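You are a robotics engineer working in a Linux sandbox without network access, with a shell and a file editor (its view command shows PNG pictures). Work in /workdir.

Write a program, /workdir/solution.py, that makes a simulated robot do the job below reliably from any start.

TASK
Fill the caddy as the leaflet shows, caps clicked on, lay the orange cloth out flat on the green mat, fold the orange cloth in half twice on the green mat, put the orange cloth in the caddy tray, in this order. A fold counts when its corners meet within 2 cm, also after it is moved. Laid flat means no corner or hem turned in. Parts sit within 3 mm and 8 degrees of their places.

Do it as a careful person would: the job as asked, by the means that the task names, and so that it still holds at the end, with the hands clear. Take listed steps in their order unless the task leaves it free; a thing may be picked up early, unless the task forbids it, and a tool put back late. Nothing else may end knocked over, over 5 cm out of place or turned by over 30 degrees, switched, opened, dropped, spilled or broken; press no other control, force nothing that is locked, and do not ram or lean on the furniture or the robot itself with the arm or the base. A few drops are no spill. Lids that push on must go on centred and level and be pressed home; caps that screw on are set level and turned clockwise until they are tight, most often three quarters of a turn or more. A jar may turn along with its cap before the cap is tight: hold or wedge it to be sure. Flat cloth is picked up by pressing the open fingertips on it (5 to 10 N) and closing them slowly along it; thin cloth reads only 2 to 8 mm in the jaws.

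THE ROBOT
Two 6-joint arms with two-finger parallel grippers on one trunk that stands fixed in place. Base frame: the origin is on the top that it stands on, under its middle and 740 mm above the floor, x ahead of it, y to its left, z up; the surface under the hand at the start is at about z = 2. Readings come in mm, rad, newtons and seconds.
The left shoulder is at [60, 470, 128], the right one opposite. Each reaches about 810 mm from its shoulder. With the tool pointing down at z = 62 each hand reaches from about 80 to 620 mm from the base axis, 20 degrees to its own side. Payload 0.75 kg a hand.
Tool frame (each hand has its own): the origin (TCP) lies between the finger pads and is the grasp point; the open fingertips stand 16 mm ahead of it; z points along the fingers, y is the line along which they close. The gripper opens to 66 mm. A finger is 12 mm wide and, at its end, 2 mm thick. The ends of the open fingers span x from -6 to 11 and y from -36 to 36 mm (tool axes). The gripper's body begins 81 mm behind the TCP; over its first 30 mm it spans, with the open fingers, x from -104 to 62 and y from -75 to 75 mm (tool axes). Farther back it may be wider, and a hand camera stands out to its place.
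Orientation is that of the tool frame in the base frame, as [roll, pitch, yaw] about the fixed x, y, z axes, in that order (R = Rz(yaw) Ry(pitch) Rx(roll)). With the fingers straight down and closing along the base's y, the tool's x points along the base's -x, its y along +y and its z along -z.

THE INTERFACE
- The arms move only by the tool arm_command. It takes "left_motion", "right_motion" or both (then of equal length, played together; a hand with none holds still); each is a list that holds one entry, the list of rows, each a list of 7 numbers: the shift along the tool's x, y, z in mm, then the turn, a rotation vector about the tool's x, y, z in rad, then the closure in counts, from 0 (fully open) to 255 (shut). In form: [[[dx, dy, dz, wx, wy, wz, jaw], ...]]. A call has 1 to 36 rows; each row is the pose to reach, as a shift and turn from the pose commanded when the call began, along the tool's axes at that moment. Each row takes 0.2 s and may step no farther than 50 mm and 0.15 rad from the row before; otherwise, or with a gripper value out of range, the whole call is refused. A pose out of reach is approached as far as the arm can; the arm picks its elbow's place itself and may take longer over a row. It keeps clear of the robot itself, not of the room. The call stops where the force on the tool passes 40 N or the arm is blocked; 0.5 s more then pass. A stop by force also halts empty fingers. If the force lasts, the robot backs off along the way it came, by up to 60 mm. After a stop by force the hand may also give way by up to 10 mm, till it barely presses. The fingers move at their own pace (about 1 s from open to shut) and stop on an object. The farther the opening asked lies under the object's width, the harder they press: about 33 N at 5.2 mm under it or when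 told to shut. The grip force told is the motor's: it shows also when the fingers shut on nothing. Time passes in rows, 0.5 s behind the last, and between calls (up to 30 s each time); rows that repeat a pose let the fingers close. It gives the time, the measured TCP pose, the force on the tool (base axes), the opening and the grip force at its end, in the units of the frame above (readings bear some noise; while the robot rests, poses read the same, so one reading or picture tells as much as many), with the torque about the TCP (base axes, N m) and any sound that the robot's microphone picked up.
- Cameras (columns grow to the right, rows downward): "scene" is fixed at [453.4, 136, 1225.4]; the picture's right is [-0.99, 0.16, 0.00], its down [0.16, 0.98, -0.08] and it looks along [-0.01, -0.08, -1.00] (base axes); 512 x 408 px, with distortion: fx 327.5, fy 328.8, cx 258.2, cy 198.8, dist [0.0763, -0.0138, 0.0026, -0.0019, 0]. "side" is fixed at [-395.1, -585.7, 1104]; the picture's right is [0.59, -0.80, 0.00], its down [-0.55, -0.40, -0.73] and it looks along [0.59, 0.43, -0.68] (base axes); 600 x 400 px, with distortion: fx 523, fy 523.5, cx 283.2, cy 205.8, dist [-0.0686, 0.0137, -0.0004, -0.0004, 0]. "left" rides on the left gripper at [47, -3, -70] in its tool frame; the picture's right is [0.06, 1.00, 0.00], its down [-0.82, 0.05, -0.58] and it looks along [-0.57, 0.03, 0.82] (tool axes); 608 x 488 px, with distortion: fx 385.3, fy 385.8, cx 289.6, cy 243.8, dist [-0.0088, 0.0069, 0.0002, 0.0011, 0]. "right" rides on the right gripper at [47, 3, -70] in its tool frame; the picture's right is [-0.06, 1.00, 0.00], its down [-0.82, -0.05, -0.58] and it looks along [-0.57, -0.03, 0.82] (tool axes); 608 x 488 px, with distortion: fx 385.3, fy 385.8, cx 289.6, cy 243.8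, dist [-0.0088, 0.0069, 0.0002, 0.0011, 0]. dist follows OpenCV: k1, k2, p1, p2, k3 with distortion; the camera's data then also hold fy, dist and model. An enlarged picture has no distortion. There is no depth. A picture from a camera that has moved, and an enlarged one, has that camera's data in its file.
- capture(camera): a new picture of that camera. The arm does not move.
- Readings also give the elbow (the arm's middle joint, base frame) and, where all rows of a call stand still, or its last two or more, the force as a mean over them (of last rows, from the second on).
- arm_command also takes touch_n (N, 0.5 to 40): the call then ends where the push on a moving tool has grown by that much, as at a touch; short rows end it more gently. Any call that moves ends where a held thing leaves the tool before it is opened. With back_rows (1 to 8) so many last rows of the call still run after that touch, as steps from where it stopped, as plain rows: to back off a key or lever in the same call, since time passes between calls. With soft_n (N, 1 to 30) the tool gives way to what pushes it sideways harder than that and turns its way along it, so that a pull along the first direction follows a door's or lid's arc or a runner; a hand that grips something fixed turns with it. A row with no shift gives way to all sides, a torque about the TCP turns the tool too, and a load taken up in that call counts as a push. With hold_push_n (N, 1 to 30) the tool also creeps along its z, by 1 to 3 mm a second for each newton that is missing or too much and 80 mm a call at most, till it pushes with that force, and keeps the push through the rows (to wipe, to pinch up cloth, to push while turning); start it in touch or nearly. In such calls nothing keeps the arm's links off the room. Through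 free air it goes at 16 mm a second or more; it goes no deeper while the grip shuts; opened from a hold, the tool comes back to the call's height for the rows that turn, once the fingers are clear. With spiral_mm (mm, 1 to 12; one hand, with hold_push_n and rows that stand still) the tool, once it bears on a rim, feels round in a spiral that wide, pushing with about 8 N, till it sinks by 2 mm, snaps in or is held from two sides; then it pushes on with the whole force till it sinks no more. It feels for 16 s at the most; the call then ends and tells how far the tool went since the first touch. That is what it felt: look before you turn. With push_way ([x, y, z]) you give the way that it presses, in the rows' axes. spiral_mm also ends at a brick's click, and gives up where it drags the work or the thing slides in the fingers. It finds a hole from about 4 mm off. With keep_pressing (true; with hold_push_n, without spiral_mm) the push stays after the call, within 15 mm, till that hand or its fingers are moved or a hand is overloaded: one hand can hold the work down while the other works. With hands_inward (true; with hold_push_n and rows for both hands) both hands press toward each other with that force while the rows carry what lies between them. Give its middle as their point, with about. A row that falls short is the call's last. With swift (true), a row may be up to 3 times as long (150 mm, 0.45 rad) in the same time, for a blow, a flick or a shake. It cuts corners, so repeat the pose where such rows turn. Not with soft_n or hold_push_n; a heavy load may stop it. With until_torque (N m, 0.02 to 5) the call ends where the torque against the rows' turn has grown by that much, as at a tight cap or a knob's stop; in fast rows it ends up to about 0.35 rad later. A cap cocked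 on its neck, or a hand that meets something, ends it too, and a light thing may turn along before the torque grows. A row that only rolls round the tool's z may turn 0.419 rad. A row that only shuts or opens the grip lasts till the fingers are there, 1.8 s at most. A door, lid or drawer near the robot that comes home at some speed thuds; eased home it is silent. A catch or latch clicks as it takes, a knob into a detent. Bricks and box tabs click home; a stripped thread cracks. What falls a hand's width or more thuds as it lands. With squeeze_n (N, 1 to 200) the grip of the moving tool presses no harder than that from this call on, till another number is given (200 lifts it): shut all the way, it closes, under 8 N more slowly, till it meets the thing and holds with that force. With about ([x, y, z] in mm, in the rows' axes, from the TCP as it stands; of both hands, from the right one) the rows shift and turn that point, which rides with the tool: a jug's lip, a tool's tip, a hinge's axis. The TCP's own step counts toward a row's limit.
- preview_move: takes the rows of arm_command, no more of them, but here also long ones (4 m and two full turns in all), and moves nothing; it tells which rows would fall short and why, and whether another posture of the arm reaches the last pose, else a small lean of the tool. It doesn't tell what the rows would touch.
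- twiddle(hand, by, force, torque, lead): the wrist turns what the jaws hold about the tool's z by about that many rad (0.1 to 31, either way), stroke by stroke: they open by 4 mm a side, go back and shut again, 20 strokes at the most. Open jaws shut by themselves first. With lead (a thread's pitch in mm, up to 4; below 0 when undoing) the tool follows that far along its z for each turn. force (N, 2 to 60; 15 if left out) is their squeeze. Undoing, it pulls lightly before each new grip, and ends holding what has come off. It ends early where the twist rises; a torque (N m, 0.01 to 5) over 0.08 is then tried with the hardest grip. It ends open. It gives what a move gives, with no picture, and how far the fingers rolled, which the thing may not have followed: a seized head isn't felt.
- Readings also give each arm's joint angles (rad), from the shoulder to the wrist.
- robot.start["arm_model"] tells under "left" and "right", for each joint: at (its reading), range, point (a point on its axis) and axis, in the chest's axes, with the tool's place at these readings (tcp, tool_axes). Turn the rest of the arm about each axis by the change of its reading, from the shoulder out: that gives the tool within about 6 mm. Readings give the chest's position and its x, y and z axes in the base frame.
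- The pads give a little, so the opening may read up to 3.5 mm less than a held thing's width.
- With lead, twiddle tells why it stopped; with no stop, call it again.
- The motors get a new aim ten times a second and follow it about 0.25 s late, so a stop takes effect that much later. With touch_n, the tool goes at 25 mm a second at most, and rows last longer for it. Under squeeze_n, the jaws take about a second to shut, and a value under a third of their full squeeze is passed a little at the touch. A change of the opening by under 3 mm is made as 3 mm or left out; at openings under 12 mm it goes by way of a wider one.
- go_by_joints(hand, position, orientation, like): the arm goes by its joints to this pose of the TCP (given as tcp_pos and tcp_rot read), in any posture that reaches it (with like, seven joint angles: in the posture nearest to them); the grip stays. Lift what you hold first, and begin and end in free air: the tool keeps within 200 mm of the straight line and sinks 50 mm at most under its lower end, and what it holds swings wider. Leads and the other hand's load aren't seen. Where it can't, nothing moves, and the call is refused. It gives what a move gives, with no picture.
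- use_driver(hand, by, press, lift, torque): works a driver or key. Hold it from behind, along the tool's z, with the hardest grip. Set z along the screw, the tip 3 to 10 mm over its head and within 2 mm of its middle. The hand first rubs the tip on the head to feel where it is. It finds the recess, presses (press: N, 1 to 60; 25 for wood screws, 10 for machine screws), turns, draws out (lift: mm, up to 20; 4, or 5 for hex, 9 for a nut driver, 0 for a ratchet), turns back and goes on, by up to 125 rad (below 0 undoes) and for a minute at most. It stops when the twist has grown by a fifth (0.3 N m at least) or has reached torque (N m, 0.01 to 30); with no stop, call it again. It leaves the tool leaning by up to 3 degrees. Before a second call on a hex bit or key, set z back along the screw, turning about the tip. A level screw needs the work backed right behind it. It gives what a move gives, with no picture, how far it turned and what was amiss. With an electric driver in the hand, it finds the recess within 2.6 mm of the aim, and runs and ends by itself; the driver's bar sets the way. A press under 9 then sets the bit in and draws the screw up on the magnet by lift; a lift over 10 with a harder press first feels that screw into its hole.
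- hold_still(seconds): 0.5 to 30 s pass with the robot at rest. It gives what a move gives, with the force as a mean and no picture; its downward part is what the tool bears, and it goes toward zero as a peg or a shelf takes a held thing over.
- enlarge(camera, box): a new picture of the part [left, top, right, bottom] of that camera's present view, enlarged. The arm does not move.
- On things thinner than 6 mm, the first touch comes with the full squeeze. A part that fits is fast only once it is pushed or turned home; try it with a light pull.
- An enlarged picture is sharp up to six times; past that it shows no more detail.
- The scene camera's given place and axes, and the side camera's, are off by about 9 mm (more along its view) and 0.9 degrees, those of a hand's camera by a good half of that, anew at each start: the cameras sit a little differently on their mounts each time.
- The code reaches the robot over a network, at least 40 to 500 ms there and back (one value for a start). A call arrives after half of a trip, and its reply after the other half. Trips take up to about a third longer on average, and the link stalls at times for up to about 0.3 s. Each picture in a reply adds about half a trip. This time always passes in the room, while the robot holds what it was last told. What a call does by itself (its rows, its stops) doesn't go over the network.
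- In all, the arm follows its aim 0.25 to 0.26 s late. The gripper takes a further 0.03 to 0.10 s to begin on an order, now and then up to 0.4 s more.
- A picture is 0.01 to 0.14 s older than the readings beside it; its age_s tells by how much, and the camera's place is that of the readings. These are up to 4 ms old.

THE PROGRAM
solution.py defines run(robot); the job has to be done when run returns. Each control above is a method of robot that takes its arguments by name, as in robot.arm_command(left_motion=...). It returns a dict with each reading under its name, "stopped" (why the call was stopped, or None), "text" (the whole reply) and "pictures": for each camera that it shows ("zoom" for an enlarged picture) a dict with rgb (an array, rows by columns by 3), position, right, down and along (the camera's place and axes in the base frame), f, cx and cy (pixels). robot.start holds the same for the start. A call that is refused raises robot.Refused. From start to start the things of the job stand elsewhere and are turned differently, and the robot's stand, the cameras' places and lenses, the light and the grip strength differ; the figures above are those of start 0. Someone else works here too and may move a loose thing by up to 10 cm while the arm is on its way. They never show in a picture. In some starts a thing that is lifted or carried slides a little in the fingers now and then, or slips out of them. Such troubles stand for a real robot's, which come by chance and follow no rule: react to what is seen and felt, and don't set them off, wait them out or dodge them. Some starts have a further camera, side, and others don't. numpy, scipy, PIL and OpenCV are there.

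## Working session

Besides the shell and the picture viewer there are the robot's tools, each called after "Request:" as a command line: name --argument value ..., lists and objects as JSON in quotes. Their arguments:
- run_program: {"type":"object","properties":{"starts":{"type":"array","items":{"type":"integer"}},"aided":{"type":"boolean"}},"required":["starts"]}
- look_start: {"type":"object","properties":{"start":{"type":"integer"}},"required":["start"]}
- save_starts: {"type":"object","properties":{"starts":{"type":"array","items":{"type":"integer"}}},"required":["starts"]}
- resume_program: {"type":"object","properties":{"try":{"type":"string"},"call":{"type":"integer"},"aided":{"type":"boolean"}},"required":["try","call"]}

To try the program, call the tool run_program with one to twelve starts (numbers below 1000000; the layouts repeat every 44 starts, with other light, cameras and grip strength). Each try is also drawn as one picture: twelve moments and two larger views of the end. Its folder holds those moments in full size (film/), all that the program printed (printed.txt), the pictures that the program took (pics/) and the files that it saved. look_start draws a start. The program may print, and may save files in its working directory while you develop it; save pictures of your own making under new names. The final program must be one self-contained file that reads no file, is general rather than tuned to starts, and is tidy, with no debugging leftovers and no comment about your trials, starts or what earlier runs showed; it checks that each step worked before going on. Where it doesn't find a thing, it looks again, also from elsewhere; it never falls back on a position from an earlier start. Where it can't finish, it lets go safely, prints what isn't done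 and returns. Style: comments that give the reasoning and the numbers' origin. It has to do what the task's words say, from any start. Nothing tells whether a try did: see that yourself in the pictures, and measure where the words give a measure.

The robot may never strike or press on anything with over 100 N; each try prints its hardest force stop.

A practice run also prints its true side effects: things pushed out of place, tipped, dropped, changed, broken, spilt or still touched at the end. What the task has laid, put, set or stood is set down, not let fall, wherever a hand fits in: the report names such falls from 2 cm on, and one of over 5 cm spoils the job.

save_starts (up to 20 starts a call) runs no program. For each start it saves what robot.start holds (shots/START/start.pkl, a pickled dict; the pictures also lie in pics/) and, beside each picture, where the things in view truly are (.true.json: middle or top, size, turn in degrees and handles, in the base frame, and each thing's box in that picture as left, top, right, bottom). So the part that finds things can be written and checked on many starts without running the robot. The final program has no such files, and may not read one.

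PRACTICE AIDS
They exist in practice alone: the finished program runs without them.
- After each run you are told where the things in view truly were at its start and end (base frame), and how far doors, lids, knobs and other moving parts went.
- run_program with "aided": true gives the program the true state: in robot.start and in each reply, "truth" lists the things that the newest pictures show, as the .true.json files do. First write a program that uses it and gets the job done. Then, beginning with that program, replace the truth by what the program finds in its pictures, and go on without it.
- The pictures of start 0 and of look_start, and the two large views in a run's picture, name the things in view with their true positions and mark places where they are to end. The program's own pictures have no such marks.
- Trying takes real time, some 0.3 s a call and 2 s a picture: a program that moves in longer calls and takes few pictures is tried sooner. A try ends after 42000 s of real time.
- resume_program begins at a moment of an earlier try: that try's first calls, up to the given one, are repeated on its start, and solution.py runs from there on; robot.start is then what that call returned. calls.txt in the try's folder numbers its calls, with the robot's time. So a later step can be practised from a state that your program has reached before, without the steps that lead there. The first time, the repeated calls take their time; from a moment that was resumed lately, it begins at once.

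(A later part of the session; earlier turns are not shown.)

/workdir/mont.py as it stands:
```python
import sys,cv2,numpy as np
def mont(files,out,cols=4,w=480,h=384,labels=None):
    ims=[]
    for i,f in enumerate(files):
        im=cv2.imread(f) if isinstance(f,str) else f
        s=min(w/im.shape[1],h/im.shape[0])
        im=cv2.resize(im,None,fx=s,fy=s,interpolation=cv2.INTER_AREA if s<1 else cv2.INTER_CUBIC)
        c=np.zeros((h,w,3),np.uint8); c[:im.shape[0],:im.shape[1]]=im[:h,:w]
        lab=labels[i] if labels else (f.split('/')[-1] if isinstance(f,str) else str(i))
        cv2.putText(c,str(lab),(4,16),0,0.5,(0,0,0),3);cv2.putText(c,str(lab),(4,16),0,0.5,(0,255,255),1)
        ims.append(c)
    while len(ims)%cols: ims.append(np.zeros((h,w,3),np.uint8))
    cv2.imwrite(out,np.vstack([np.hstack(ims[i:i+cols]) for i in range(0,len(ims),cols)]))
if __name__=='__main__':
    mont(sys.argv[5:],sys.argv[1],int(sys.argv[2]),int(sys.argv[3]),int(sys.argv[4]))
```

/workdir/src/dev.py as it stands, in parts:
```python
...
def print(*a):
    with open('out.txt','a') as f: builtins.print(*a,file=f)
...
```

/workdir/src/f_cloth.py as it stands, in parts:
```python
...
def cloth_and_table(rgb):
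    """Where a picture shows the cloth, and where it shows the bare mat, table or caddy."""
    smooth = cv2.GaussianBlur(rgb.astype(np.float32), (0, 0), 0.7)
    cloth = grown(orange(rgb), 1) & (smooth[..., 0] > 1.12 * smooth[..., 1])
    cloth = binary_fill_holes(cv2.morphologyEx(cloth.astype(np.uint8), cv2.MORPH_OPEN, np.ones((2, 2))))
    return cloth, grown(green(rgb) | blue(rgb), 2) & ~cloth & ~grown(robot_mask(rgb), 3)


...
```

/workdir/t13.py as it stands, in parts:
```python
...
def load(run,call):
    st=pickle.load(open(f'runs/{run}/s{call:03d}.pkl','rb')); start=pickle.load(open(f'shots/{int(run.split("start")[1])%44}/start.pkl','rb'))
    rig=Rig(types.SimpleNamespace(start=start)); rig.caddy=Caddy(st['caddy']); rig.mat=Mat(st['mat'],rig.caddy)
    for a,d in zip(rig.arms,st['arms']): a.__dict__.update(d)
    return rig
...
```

```bash
cd /workdir; cat x5lib.py | cut -c1-420; cat x4.py | cut -c1-300; cat x17.py | cut -c1-300
```

```text
import os
def square_of(o,w):
    """corners: far-left, far-right, near-right, near-left"""
    return [o.rim[np.argmax(o.rim@w.mat.axes@d)] for d in ([1,1,0],[1,-1,0],[-1,-1,0],[-1,1,0])]
def P(tip,axes): return (np.array(tip,float)-axes@TIP,axes)
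def grab(rig,spots,width,force,tag):
    """spots: arm->(tip,axes); symmetric pinch"""
    rig.swing({**{a:rig.home(a) for a in rig.arms},**{a:P(t-110*ax[:,2],ax) for a,(t,ax) in spots.items()}})
    rig.move({a:[P(t-35*ax[:,2],ax)] for a,(t,ax) in spots.items()},jaws={a:jaw_for(width) for a in spots})
    rig.settle(list(spots),1.5,2)
    rig.move({a:[P(t-5*ax[:,2],ax)] for a,(t,ax) in spots.items()},speed=100,free=False)
    return shut(rig,list(spots),force,tag)
def shut(rig,arms,force,tag):
    rig.stay({a:a.jaw for a in arms},rows=3,hold_push_n=force)
    rig.stay({a:SHUT for a in arms},rows=4,gradually=True,hold_push_n=force)
    tcloth(tag+' shut %s'%[a.width for a in arms])
def midfold(rig,w,spots,lead,end,tilt,tag,drop=137):
    mid=np.mean([t for t,_ in spots.values()],0); start=end-(drop+25)*lead
    path={a:[P(t+Z*40,ax),P(t+(start-mid)*0.3+Z*(drop+5),ax),P(t+start-mid+Z*(drop+30),ax)] for a,(t,ax) in spots.items()}
    rig.move(path,speed=120,rest=2,free=False); tcloth(tag+' hang'); film('side',start+Z*60,220)
    R=lambda s:turn(np.cross(Z,lead)*tilt*s)
    path={a:[P(t+end-mid-b*lead+Z*h,R(s)@ax) for b,h,s in((drop*.75,drop*.68,.3),(35,25,.9),(0,8,1))] for a,(t,ax) in spots.items()}
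    rig.move(path,speed=100,free=False); tcloth(tag+' laid')
    rig.stay({a:jaw_for(14) for a in spots},rows=3)
    rig.move({a:[P(t+end-mid+25*lead+Z*30,R(1)@ax),P(t+end-mid+40*lead+Z*110,ax)] for a,(t,ax) in spots.items()},speed=100,free=False)
    o=w.look(w.spot); tcloth(tag+' done'); save_outline(o,tag); return o
def scoop(rig,w,arm,edge,out,yaw,depth,gap,dip,force,tag,lean=0):
    ax=turn(np.cross(Z,out)*dip)@tool_axes(yaw,lean); wd=depth+gap; t=edge+out*(gap-depth)/2
    rig.swing({arm:P(t+110*Z,ax)}); rig.move({arm:[P(t+35*Z,ax)]},jaws={arm:jaw_for(wd)}); rig.settle([arm],1.5,2)
    rig.move({arm:[P(t+4*Z,ax)]},speed=100,free=False); rig.stay({arm:arm.jaw},rows=3,hold_push_n=force)
    w.slide({arm:(-(wd/2+4)*out,SHUT)},hold_push_n=force); tcloth(tag+' %s'%arm.width)
    return edge-depth*out,ax
def fold2_lay(rig,w,spots,y=40):
    L,R=rig.arms; mid=np.mean([t for t,_ in spots.values()],0); end=at_height((mid[0],y),4); lead=Y; start=end-155*lead
    def st(place,tl,tr): return {arm:P(place+t-mid,turn(np.cross(Z,lead)*(tl if arm is L else tr))@ax) for arm,(t,ax) in spots.items()}
    def path(S): return {arm:[s[arm] for s in S] for arm in spots}
    rig.move(path([st(mid+50*Z,0,-.1),st((mid+start)/2+120*Z,.2,-.1),st(start+165*Z,.4,-.1)]),speed=120,rest=2,free=False); tcloth('hang'); film('side',start+60*Z,180)
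    rig.move(path([st(end-103*lead+93*Z,.4,-.1),st(end-35*lead+25*Z,.4,-.2),st(end+8*Z,.4,-.25)]),speed=100,free=False); tcloth('laid')
    rig.stay({a:jaw_for(16) for a in spots},rows=3)
    rig.move(path([st(end+10*lead+35*Z,.4,-.35),st(end+10*lead+110*Z,.3,-.45)]),speed=100,free=False)
    for a in rig.arms: rig.fix_aim(a)
    o=w.look(at_height(end-68*lead,3)); tcloth('f2 done'); save_outline(o,'f2'); return o
def carry(rig,w,o):
    L,R=rig.arms; FL,FR,NR,NL=square_of(o,w); u=unit(FL-NL); out=np.cross(Z,u); e=(FL+NL)/2; e=o.rim[np.argmin(length(o.rim-e))]
    rig.swing({R:rig.home(R)})
    t,ax=scoop(rig,w,L,e+Z,out,bearing(u),26,10,.08,6,'spine'); film('side',t,130)
    c=rig.caddy; tray=c.world(TRAY_MIDDLE); rim=tray-96*Y; end=tray+55*Y; ax=tool_axes(c.place[2]); T=lambda k:turn(-X*k)@ax
    rig.move({L:[P(t+[0,15,25],T(.3)),P(at_height(rim-45*Y,70),T(.5)),P(at_height(rim+30*Y,70),T(.5))]},speed=90,free=False); tcloth('rim'); film('side',rim,160)
    rig.move({L:[P(at_height(end-50*Y,45),T(.4)),P(at_height(end,12),T(.3))]},speed=90,free=False); tcloth('in')
    rig.stay({L:jaw_for(20)},rows=3); rig.move({L:[P(at_height(end+5*Y,60),T(.3)),P(at_height(end,150),T(0))]},speed=90,free=False)
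    rig.swing({L:rig.view_of(L,tray,0,0,0,350)}); rig.picture(L); tcloth('tray')
def spread(tag):
    C=tcloth(tag); d=length(C[:,None]-C[None]); print('  SPREAD',tag,round(d.max(),1)); return d.max()
def near_rim(o,p): return o.rim[np.argmin(length(o.rim-p))]
def lay2(rig,w,spots,y0=0,shots=True,gap=2,extra=.3):
    """spots: tips/axes of both hands on the spine. Lift, yaw so that the spine runs along y, lay toward +x"""
    L,R=rig.arms; mid=np.mean([t for t,_ in spots.values()],0); v=spots[R][0]-spots[L][0]; v[2]=0; ang=wrap(-np.pi/2-bearing(v)); d=length(v)+gap
    def pair(place,k,tilt):
        Q=turn(Z*ang*k); T=turn(np.cross(Z,X)*tilt)
        return {a:P(np.array(place,float)+Q@unit(v)*d/2*s,T@turn(X*extra*k*(s>0))@Q@spots[a][1]) for a,s in((L,-1),(R,1))}
    def path(S): return {arm:[s[arm] for s in S] for arm in rig.arms}
    rig.move(path([pair(at_height(mid,50),0,0),pair(at_height(mid,165),0,0)]),speed=110,rest=2,free=False); spread('hang1')
    rig.move(path([pair((240,y0,170),.5,0),pair((190,y0,165),1,.2)]),speed=110,rest=3,free=False); spread('hang2')
    if shots: film('side',np.array([180,y0,90]),170); film('scene',np.array([180,y0,90]),170)
    rig.move(path([pair((205,y0,135),1,.3),pair((295,y0,95),1,.4),pair((360,y0,25),1,.5),pair((390,y0,10),1,.5)]),speed=100,free=False); spread('laid')
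    rig.stay({a:jaw_for(20) for a in rig.arms},rows=3)
    rig.move(path([pair((408,y0,35),1,.5),pair((408,y0,110),1,.2)]),speed=100,free=False)
    for a in rig.arms: rig.fix_aim(a)
    o=w.look(at_height((340,y0),3)); spread('f2 done'); save_outline(o,'f2'); return o
def fold1(rig,w,o,xend=300,y=-30):
    L,R=rig.arms; FL,FR,NR,NL=square_of(o,w); M1,M2=(FL+NL)/2,(FR+NR)/2; v=unit(M1-M2); a=bearing(v)
    spots={L:(M1-11*v,tool_axes(a-np.pi,.2)),R:(M2+11*v,tool_axes(a,.2))}
    grab(rig,spots,30,7,'f1')
    return midfold(rig,w,spots,np.cross(Z,v),at_height((xend,y),3),0.6,'f1')
def tip_of(arm): return arm.pose[0]+arm.pose[1]@TIP
def pinch_c(rig,w,o,width=34,lean=.55,inset=12):
    L,R=rig.arms; FL,FR,NR,NL=square_of(o,w); C=(NL+NR)/2; u=unit((FL+FR)/2-C); C=near_rim(o,C); ax=tool_axes(bearing(u),lean)
    rig.swing({R:rig.home(R),L:P(C+inset*u-110*ax[:,2],ax)})
    for k in range(4):
        if k:
            o2=Outline([rig.picture(L)],C,120); line=C+np.arange(-30,40.)[:,None]*u; C=line[np.argmax(o2.depth(line)>0)]
        t=C+inset*u+Z
        rig.move({L:[P(t+28*Z,ax)]},jaws={L:jaw_for(width+3*k)}); rig.settle([L],1.5,2); rig.move({L:[P(t+3*Z,ax)]},speed=60,free=False)
        way=(L.aim[1].T@-Z).tolist()
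        rig.stay({L:L.jaw},rows=3,hold_push_n=7,push_way=way); p0=tip_of(L); rig.stay({L:SHUT},rows=5,gradually=True,hold_push_n=7,push_way=way); tcloth('C %s at %s moved %s'%(L.width,p0-t,tip_of(L)-p0))
        if L.width>.7: return tip_of(L),ax,u
        rig.move({L:[P(t+40*Z,ax),P(t-110*ax[:,2],ax)]},jaws={L:0},free=False)
    raise Setback('C')
def press_pinch(rig,spots,width,force=7,tag=''):
    rig.move({a:[P(t+28*Z,ax)] for a,(t,ax) in spots.items()},jaws={a:jaw_for(width) for a in spots}); rig.settle(list(spots),1.5,2)
    rig.move({a:[P(t+3*Z,ax)] for a,(t,ax) in spots.items()},speed=60,free=False)
    a=list(spots)[0]; o=dict(push_way=(a.aim[1].T@-Z).tolist()) if len(spots)==1 else {}
    rig.stay({a:a.jaw for a in spots},rows=3,hold_push_n=force,**o); p0=tip_of(a); rig.stay({a:SHUT for a in spots},rows=5,gradually=True,hold_push_n=force,**o)
    tcloth('%s %s at %s moved %s'%(tag,[a.width for a in spots],p0-spots[a][0],tip_of(a)-p0))
def eased(arm,tip,axes):
    for lean in np.arange(0,.71,.05):
        pose=P(tip,turn(np.cross(level(arm.heading(tip)),Z)*lean)@axes)
        if arm.reaches(pose,.7): break
    if lean>0 and DEV.get('dry'): print('eased',arm.name,tip,round(lean,2))
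    return pose
def hang_lay(rig,spots,end,lead,way,gap=0,tag=''):
    L,R=rig.arms; mid=np.mean([t for t,_ in spots.values()],0); v=at_height(spots[R][0]-spots[L][0],0); d=length(v)+gap
    ang=wrap(2*(bearing(lead)+np.pi/2-bearing(v)))/2
    def pair(place,k,tilt):
        Q=turn(Z*ang*k); T=turn(np.cross(Z,lead)*tilt)
        return {a:eased(a,np.array(place,float)+Q@unit(v)*d/2*s,T@Q@spots[a][1]) for a,s in((L,-1),(R,1))}
    def path(S): return {arm:[s[arm] for s in S] for arm in rig.arms}
    S=[pair(at_height(end-b*lead,z),1,t) for b,z,t in way]; start=end-way[0][0]*lead
    rig.move(path([pair(at_height(mid,50),0,0),pair(at_height(mid+.15*(start-mid),160),0,0)]),speed=110,rest=1,free=False); spread(tag+' hang1')
    rig.move(path([pair(at_height((mid+start)/2,168),.5,way[0][2]/2),S[0]]),speed=110,rest=3,free=False); spread(tag+' hang2')
    rig.move(path(S[1:]),speed=100,free=False); spread(tag+' laid')
    rig.stay({a:jaw_for(16) for a in rig.arms},rows=3); t=way[-1][2]
    rig.move(path([pair(at_height(end+22*lead,35),1,t),pair(at_height(end+25*lead,110),1,t/2)]),speed=100,free=False)
    for a in rig.arms: rig.fix_aim(a)
def corners_along(o,u):
    v=np.cross(Z,u); return [o.rim[np.argmax(o.rim@d)] for d in (u+v,u-v,-u-v,-u+v)]
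def edge_along(o,p,u,back=30):
    line=p+np.arange(-back,back+10.)[:,None]*u; return line[np.argmax(o.depth(line)>0)]
def fold1y(rig,w,o,u,centre):
    L,R=rig.arms; FL,FR,NR,NL=square_of(o,w); M1,M2=(FL+NL)/2,(FR+NR)/2; v=unit(M1-M2); a=bearing(v)
    spots={L:(M1-11*v,tool_axes(a-np.pi,.2)),R:(M2+11*v,tool_axes(a,.2))}
    rig.swing({a:P(t-110*ax[:,2],ax) for a,(t,ax) in spots.items()}); press_pinch(rig,spots,30,7,'f1')
    hang_lay(rig,spots,centre-55*u,-u,[(162,167,.4),(103,96,.5),(35,28,.6),(0,11,.6)],0,'f1')
    o=w.look(centre); tcloth('f1 done'); save_outline(o,'f1'); return o
def fold2w(rig,w,o,u,lean=.75,shots=True):
    L,R=rig.arms; FL,FR,NR,NL=corners_along(o,u); C=(NL+NR)/2; M=(FL+FR)/2; u=unit(M-C); a=bearing(u); C,M=edge_along(o,C,u),edge_along(o,M,-u)
    axl=tool_axes(a,.7); tp=M-55*u+Z; axr=tool_axes(a+np.pi,lean)
    rig.swing({R:rig.home(R),L:P(tp-110*axl[:,2],axl)}); press_pinch(rig,{L:(tp,axl)},34,6,'top'); tp=tip_of(L)
    rig.move({L:[P(at_height(tp-4*u,30),axl),P(at_height(tp-24*u,48),axl)]},speed=60,free=False); tcloth('peeled')
    tr=M-14*u; rig.swing({R:P(tr-110*axr[:,2],axr)})
    if shots: rig.picture(R)
    press_pinch(rig,{R:(tr,axr)},30,7,'low'); tr=tip_of(R)
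    rig.move({L:[P(at_height(tp,42),axl),P(at_height(tp,26),axl)]},speed=50,free=False); tcloth('returned')
    rig.stay({L:jaw_for(22)},rows=2); rig.move({L:[P(at_height(tp,26)-50*axl[:,2],axl)]},free=False); axl=tool_axes(a,.55); rig.move({L:[P(C-90*axl[:,2],axl)]},jaws={L:0},free=False); rig.fix_aim(L); tcloth('left off')
    if shots: rig.picture(R)
    for k in range(3):
        C=edge_along(Outline([rig.picture(L)],C,120),C,u); press_pinch(rig,{L:(C+11*u+Z,axl)},34+3*k,7,'C')
        if L.width>.7: break
        rig.move({L:[P(C+40*Z,axl),P(C-90*axl[:,2],axl)]},jaws={L:0},free=False)
    hang_lay(rig,{L:(tip_of(L),axl),R:(tr,axr)},at_height((390,-30),3),X,[(200,165,.1),(185,135,.2),(95,95,.3),(30,27,.3),(0,12,.3)],2,'f2')
    o=w.look(at_height((340,-30),3)); spread('f2 done'); save_outline(o,'f2'); return o
def wipe(rig,arm,t,ax,shift,force=3,width=34,tag=''):
    rig.move({arm:[P(t+30*Z,ax)]},jaws={arm:jaw_for(width)}); rig.move({arm:[P(t+4*Z,ax)]},speed=60,free=False)
    o=dict(hold_push_n=force,push_way=(arm.aim[1].T@-Z).tolist()); rig.stay({arm:arm.jaw},rows=2,**o); p0=tip_of(arm); todo=shift*1.0
    for k in range(3):
        step=todo+unit(todo)*(3 if k==0 else 0)
        rig.send({arm:[tuple((p+s*step,A) for p,A in(arm.reading,arm.aim)) for s in (.3,.6,1,1)]},**o); arm.goal,arm.target=arm.q,None
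        got=at_height(tip_of(arm)-p0,0); todo=unit(shift)*(length(shift)-got@unit(shift))
        if length(shift)-got@unit(shift)<2.5: break
    tcloth('%s moved %s in %d'%(tag,got,k+1)); p=tip_of(arm); rig.move({arm:[P(p+35*Z,ax)]},speed=80,free=False); rig.fix_aim(arm)
def rel(tag,u):
    C=tcloth(); Q=np.array([u,np.cross(Z,u)]); print('  REL',tag,'top-low',(Q@(C[2]-C[1])).round(),(Q@(C[3]-C[0])).round())
def fold2w(rig,w,o,u,lean=.75,shots=True,peel=15):
    L,R=rig.arms; FL,FR,NR,NL=corners_along(o,u); C=(NL+NR)/2; M=(FL+FR)/2; u=unit(M-C); a=bearing(u); C,M=edge_along(o,C,u),edge_along(o,M,-u)
    axl=tool_axes(a,.55); tp=M-58*u+Z; axr=tool_axes(a+np.pi,lean); rel('start',u)
    rig.swing({R:rig.home(R),L:P(tp-110*axl[:,2],axl)}); wipe(rig,L,tp,axl,-peel*u,tag='peel'); rel('peeled',u)
    tr=M-11*u; rig.swing({R:P(tr-110*axr[:,2],axr),L:P(tp-30*u+50*Z,axl)})
    o2=Outline([rig.picture(R)],M,120); M2=edge_along(o2,M,-u); print('  M moved',(M2-M)@u); tr=M2-11*u
    press_pinch(rig,{R:(tr,axr)},30,7,'low'); tr=tip_of(R); rel('low',u)
    if shots: rig.picture(L)
    wipe(rig,L,tp-(peel+6)*u,axl,(peel-2)*u,width=40,tag='restore'); rel('restored',u)
    rig.move({L:[P(C-90*axl[:,2],axl)]},jaws={L:0})
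    for k in range(3):
        C=edge_along(Outline([rig.picture(L)],C,120),C,u); press_pinch(rig,{L:(C+11*u+Z,axl)},32+3*k,7,'C'); rel('C',u)
        if L.width>.7: break
        rig.move({L:[P(C+40*Z,axl),P(C-90*axl[:,2],axl)]},jaws={L:0},free=False)
    hang_lay(rig,{L:(tip_of(L),axl),R:(tr,axr)},at_height((390,-30),3),X,[(200,165,.1),(185,135,.2),(95,95,.3),(30,27,.3),(0,12,.3)],2,'f2')
    o=w.look(at_height((340,-30),3)); spread('f2 done'); save_outline(o,'f2'); return o
def _note(self,tag):
    tcloth(tag)
    if tag in('hang2','over'): film('side',np.mean(tcloth(),0),200); film('scene',np.mean(tcloth(),0),200)
ClothWork.note=_note
def square_of(o,w):
    """corners: far-left, far-right, near-right, near-left"""
    return [o.rim[np.argmax(o.rim@w.mat.axes@d)] for d in ([1,1,0],[1,-1,0],[-1,-1,0],[-1,1,0])]
def flatten(rig,w):
    r=rig.robot; around=at_height(tw(r.truth['orange cloth']['centre']),3)
    for rnd in range(8):
        o=w.look(around); C=tcloth('round %d area %d'%(rnd,o.area)); around=w.spot
        V=o.vertices; d=length(V[:,None]-C[None]); true=(d.min(1)<12)&(d.min(1)<=d.min(0)[d.argmin(1)]); idx=d.argmin(1); clean=true&(C[idx,2]<6)
        if true.sum()==4 and r.truth['orange cloth']['lies_open']>.86:
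            save_outline(o,'flat'); print('FLAT sides',length(C-np.roll(C,1,0))); return o
        best=(0,None)
        for i in range(len(V)):
            for j in range(i):
                D=length(V[i]-V[j]); adj=true[i] and true[j] and (idx[i]-idx[j])%2==1
                if D<190 or D>380 or rnd==0 or o.area<24000: continue
                s=(o.rim-V[i])@np.cross(Z,unit(V[j]-V[i])); over=min(s.max(),-s.min())
                sc=300+60*(int(true[i])+int(true[j])+int(clean[i])+int(clean[j]))+100*adj-1.5*over-abs(D-270)-30*abs(unit(V[i]-V[j])[0])
                if sc>best[0]:
                    pp=w.plan_lay(o,V[i],V[j],max(0,280-D) if adj else 0)
                    if pp: best=(sc,pp,i,j,adj,D)
        try:
            if best[1]:
                sc,pp,i,j,adj,D=best; print('  PAIR',V[i],V[j],'adj',adj,'D',D,'score',sc)
                save_outline(o,'pair',[(p.vertex,p.anchor) for p in pp[1]]); w.lay(*pp)
            else:
                k=np.argmax(true*100+length(V-o.middle)-1000*(length(V-rig.right.shoulder)>600)); print('  SINGLE',V[k]); save_outline(o,'single',[(V[k],V[k])])
                w.trail(rig.right,o,V[k]); around=w.spot-60*Y
        except Setback as e:
            print('  SETBACK',e); rig.stay({a:0 for a in rig.arms}); rig.go_home(rig.arms); around=at_height(o.middle,3)
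def folds(rig,w,o,var):
    tilt,force,height=[(0.7,0,10),(0.3,5,5),(0,0,10)][var%3]; w.pinch_force=6; print('VARIANT',tilt,force,height)
    FL,FR,NR,NL=square_of(o,w); pp=w.plan_pair(o,FL,FR)
    w.fold(pp,[NL-FL+20*w.mat.axes[:,0],NR-FR+20*w.mat.axes[:,0]],tilt,force,height)
    o=w.look(w.spot); tcloth('fold1'); save_outline(o,'fold1')
    FL,FR,NR,NL=square_of(o,w); m=(FR+NR)/2; m=o.rim[np.argmin(length(o.rim-m))]; w.pinch_force=[6,10][var//3%2]
    p=plan_pinch(rig.right,o,m,unit(FR-NR)); w.fold([p],[(FL+NL)/2-m-20*w.mat.axes[:,1]],0,force,height+4)
    o=w.look(w.spot); tcloth('fold2'); save_outline(o,'fold2')
def job(rig):
    r=rig.robot; r.quiet=True; rig.survey(); r.quiet=False; w=ClothWork(rig)
    var={206:0,208:1,304:2,239:3,235:4,505:5}.get(int(r.truth['screen spray']['centre'][1]),0)
    o=flatten(rig,w)
    if o is None: return
    if var%2==0:
        FL,FR,NR,NL=square_of(o,w); w.smooth(o,NL,FR); tcloth('smooth1'); w.smooth(o,FL,NR)
    else:
        FL,FR,NR,NL=square_of(o,w); w.smooth(o,NL,NR); tcloth('smooth1'); w.smooth(o,FL,FR)
    o=w.look(w.spot); tcloth('smooth2 area %d'%o.area); save_outline(o,'smooth')
    folds(rig,w,o,var)
def run(robot): dev_run(robot,job)
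def job(rig):
    w=ClothWork(rig); u=level(-np.pi/4); fold2w(rig,w,w.look(w.spot),u)
def run(robot): resume_run(robot,job,'028_start4',124)
```

```bash
cd /workdir; cat plan.py | cut -c1-250; ls runs/01[23]_start*/o*.pkl | wc -l; python3 - <<'E'
from pv import *
import glob
fs=sorted(glob.glob('runs/013_start*/o*.pkl')); print([f[9:-4].replace('start','').replace('/o',':') for f in fs])
ims=[]
for f in [fs[2],fs[3]]+sorted(glob.glob('runs/029_start4/o*.pkl'))[-1:]:
    d=pickle.load(open(f,'rb')); c=d['cams'][0]; im=c['rgb'][...,::-1]; m=cloth_and_table(c['rgb'])[0]; r,cc=np.nonzero(m); print(f,d['tag'],r.min(),r.max(),cc.min(),cc.max())
    h=max(np.ptp(r),np.ptp(cc))//2+15; y,x=(r.min()+r.max())//2,(cc.min()+cc.max())//2; ims.append(cv2.resize(im[max(0,y-h):y+h,max(0,x-h):x+h],(620,620),interpolation=cv2.INTER_CUBIC))
mont(ims,'v/m.png',3,620,620)
E
```

```text
# plan.py RUNPREFIX starts... : plan views of saved outlines (o*.pkl) with true corners -> v/a.png
from off import *
from mont import mont
def cams_of(d):
    out=[]
    for c in d['cams']:
        k=Camera.__new__(Camera); k.__dict__.update(c); out.append(k)
    return out
def ortho(cam,mid,half=215,cell=1.,z=3):
    n=int(2*half/cell); g=np.indices((n,n))*cell; P=np.stack([mid[0]+half-g[0],mid[1]+half-g[1],np.full((n,n),z)],-1); u=cam.project(P).astype(np.float32)
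    return cv2.remap(cam.rgb[...,::-1],u[...,0],u[...,1],cv2.INTER_LINEAR),(lambda p:(int((mid[1]+half-p[1])/cell),int((mid[0]+half-p[0])/cell)))
def show(f,half=215):
    d=pickle.load(open(f,'rb')); cams=cams_of(d); o=Outline(cams,d['around']); mid=(o.rim.max(0)+o.rim.min(0))/2
    k=int(np.argmax([(c&o.mask).sum() for c in o.covered])); im,px=ortho(cams[k],mid,half)
    for p in o.rim[::5]: cv2.circle(im,px(p),0,(255,255,255))
    for i,c in enumerate(d['C']): cv2.circle(im,px(c),4,(255,0,0),1); cv2.putText(im,str(i),px(c+[4,-4,0]),0,.5,(255,0,0),2)
    for a,b in d['marks']: cv2.circle(im,px(a),9,(0,0,255),2)
    return im
if __name__=='__main__':
    ims=[];lab=[]; cols=int(os.environ.get('COLS',6)); skip=int(os.environ.get('SKIP',1))
    for s in sys.argv[2:]:
        fs=sorted(glob.glob(f'runs/{sys.argv[1]}_start{s}/o*.pkl'))[skip:skip+cols]
        ims+=[show(f) for f in fs]+[np.zeros((9,9,3),np.uint8)]*(cols-len(fs)); lab+=[f'{s} {f[-7:-4]}' for f in fs]+['']*(cols-len(fs))
    w=int(os.environ.get('W',270)); mont(ims,'v/a.png',cols,w,w,lab)
74
['0:038', '0:051', '0:068', '0:090', '1:038', '1:051', '1:068', '1:084', '1:100', '1:118', '1:135', '1:152', '2:038', '2:051', '2:068', '2:086', '2:108', '2:123', '2:137', '3:038', '3:051', '3:068', '3:086', '3:101', '3:120', '3:137', '3:154', '4:038', '4:051', '4:065', '4:082', '4:104', '5:038', '5:051', '5:068', '5:079', '5:097', '5:114', '5:131', '5:152', '5:167', '5:181']
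runs/013_start0/o068.pkl flat 18 300 151 444
runs/013_start0/o090.pkl smooth 0 291 152 460
runs/029_start4/o167.pkl f2 123 260 208 363
```

View /workdir/v/m.png

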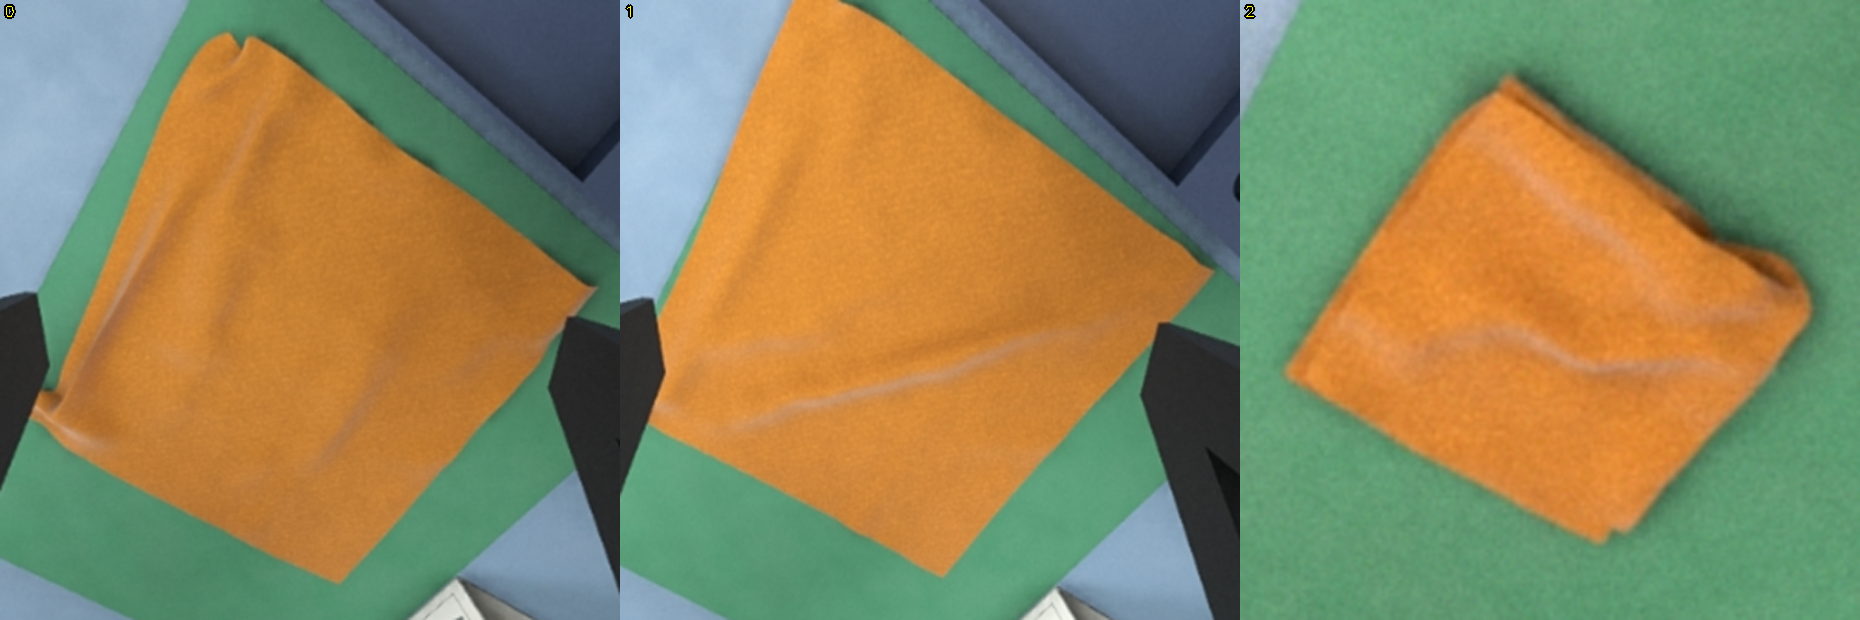

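```bash
cd /workdir; COLS=7 SKIP=0 W=265 python3 plan.py 013 1 2 3 4 5 2>&1 | head -3; grep -hE "round|PAIR|SINGLE|SETBACK|FLAT" runs/013_start{1,3,5}/out.txt | sed -E 's/\[\[.*\]\]//; s/CLOTH//; s/\[[^]]*\]//g; s/(D [0-9]+)\.[0-9]+/\1/; s/score.*//' | tr -s ' \n' ' ' | fold -w 220 | head -8
```

```text
 round 0 area 13274 0.2 63.0 SINGLE round 1 area 29515 0.42 33.0 PAIR adj False D 290 round 2 area 34545 0.47 26.0 PAIR adj True D 255 SETBACK the pinch missed the cloth round 3 area 32249 0.45 27.0 PAIR adj False D 215 
SETBACK the pinch missed the cloth round 4 area 31895 0.44 27.0 PAIR adj False D 239 round 5 area 59619 0.79 33.0 PAIR adj True D 264 round 6 area 72107 0.95 18.0 PAIR adj True D 271 round 7 area 69022 0.91 19.0 PAIR adj
 True D 245 round 0 area 17954 0.24 47.0 SINGLE round 1 area 33392 0.45 33.0 PAIR adj False D 281 round 2 area 43825 0.59 28.0 PAIR adj True D 234 round 3 area 68427 0.91 21.0 PAIR adj True D 256 SETBACK the pinch missed
 the cloth round 4 area 61535 0.82 28.0 PAIR adj True D 266 round 5 area 72805 0.96 17.0 PAIR adj True D 257 round 6 area 70182 0.92 18.0 PAIR adj True D 257 round 7 area 72380 0.96 13.0 PAIR adj True D 264 round 0 area 
14153 0.2 53.0 SINGLE round 1 area 29023 0.38 33.0 PAIR adj False D 273 round 2 area 35879 0.49 35.0 PAIR adj True D 258 SETBACK the cloth is not where it was round 3 area 35491 0.49 35.0 PAIR adj True D 257 round 4 area
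 60566 0.8 29.0 PAIR adj False D 253 round 5 area 61220 0.81 24.0 PAIR adj True D 221 round 6 area 69031 0.92 24.0 FLAT sides 
```

```bash
cd /workdir && ls src && wc -l src/*.py x4.py x5lib.py && cat mk.sh
```

```text
a_core.py
b_sight.py
c_rig.py
d_parts.py
dev.py
devc.py
e_caddy.py
f_cloth.py
   300 src/a_core.py
   334 src/b_sight.py
   271 src/c_rig.py
   314 src/d_parts.py
    76 src/dev.py
    20 src/devc.py
   444 src/e_caddy.py
   258 src/f_cloth.py
    53 x4.py
   168 x5lib.py
  2238 total
#!/bin/bash
# usage: mk.sh xN.py  -> solution.py (dev build)
cat src/[a-z]_*.py src/dev.py src/devc.py "$@" > solution.py && python3 -c "import ast;ast.parse(open('solution.py').read())"
```

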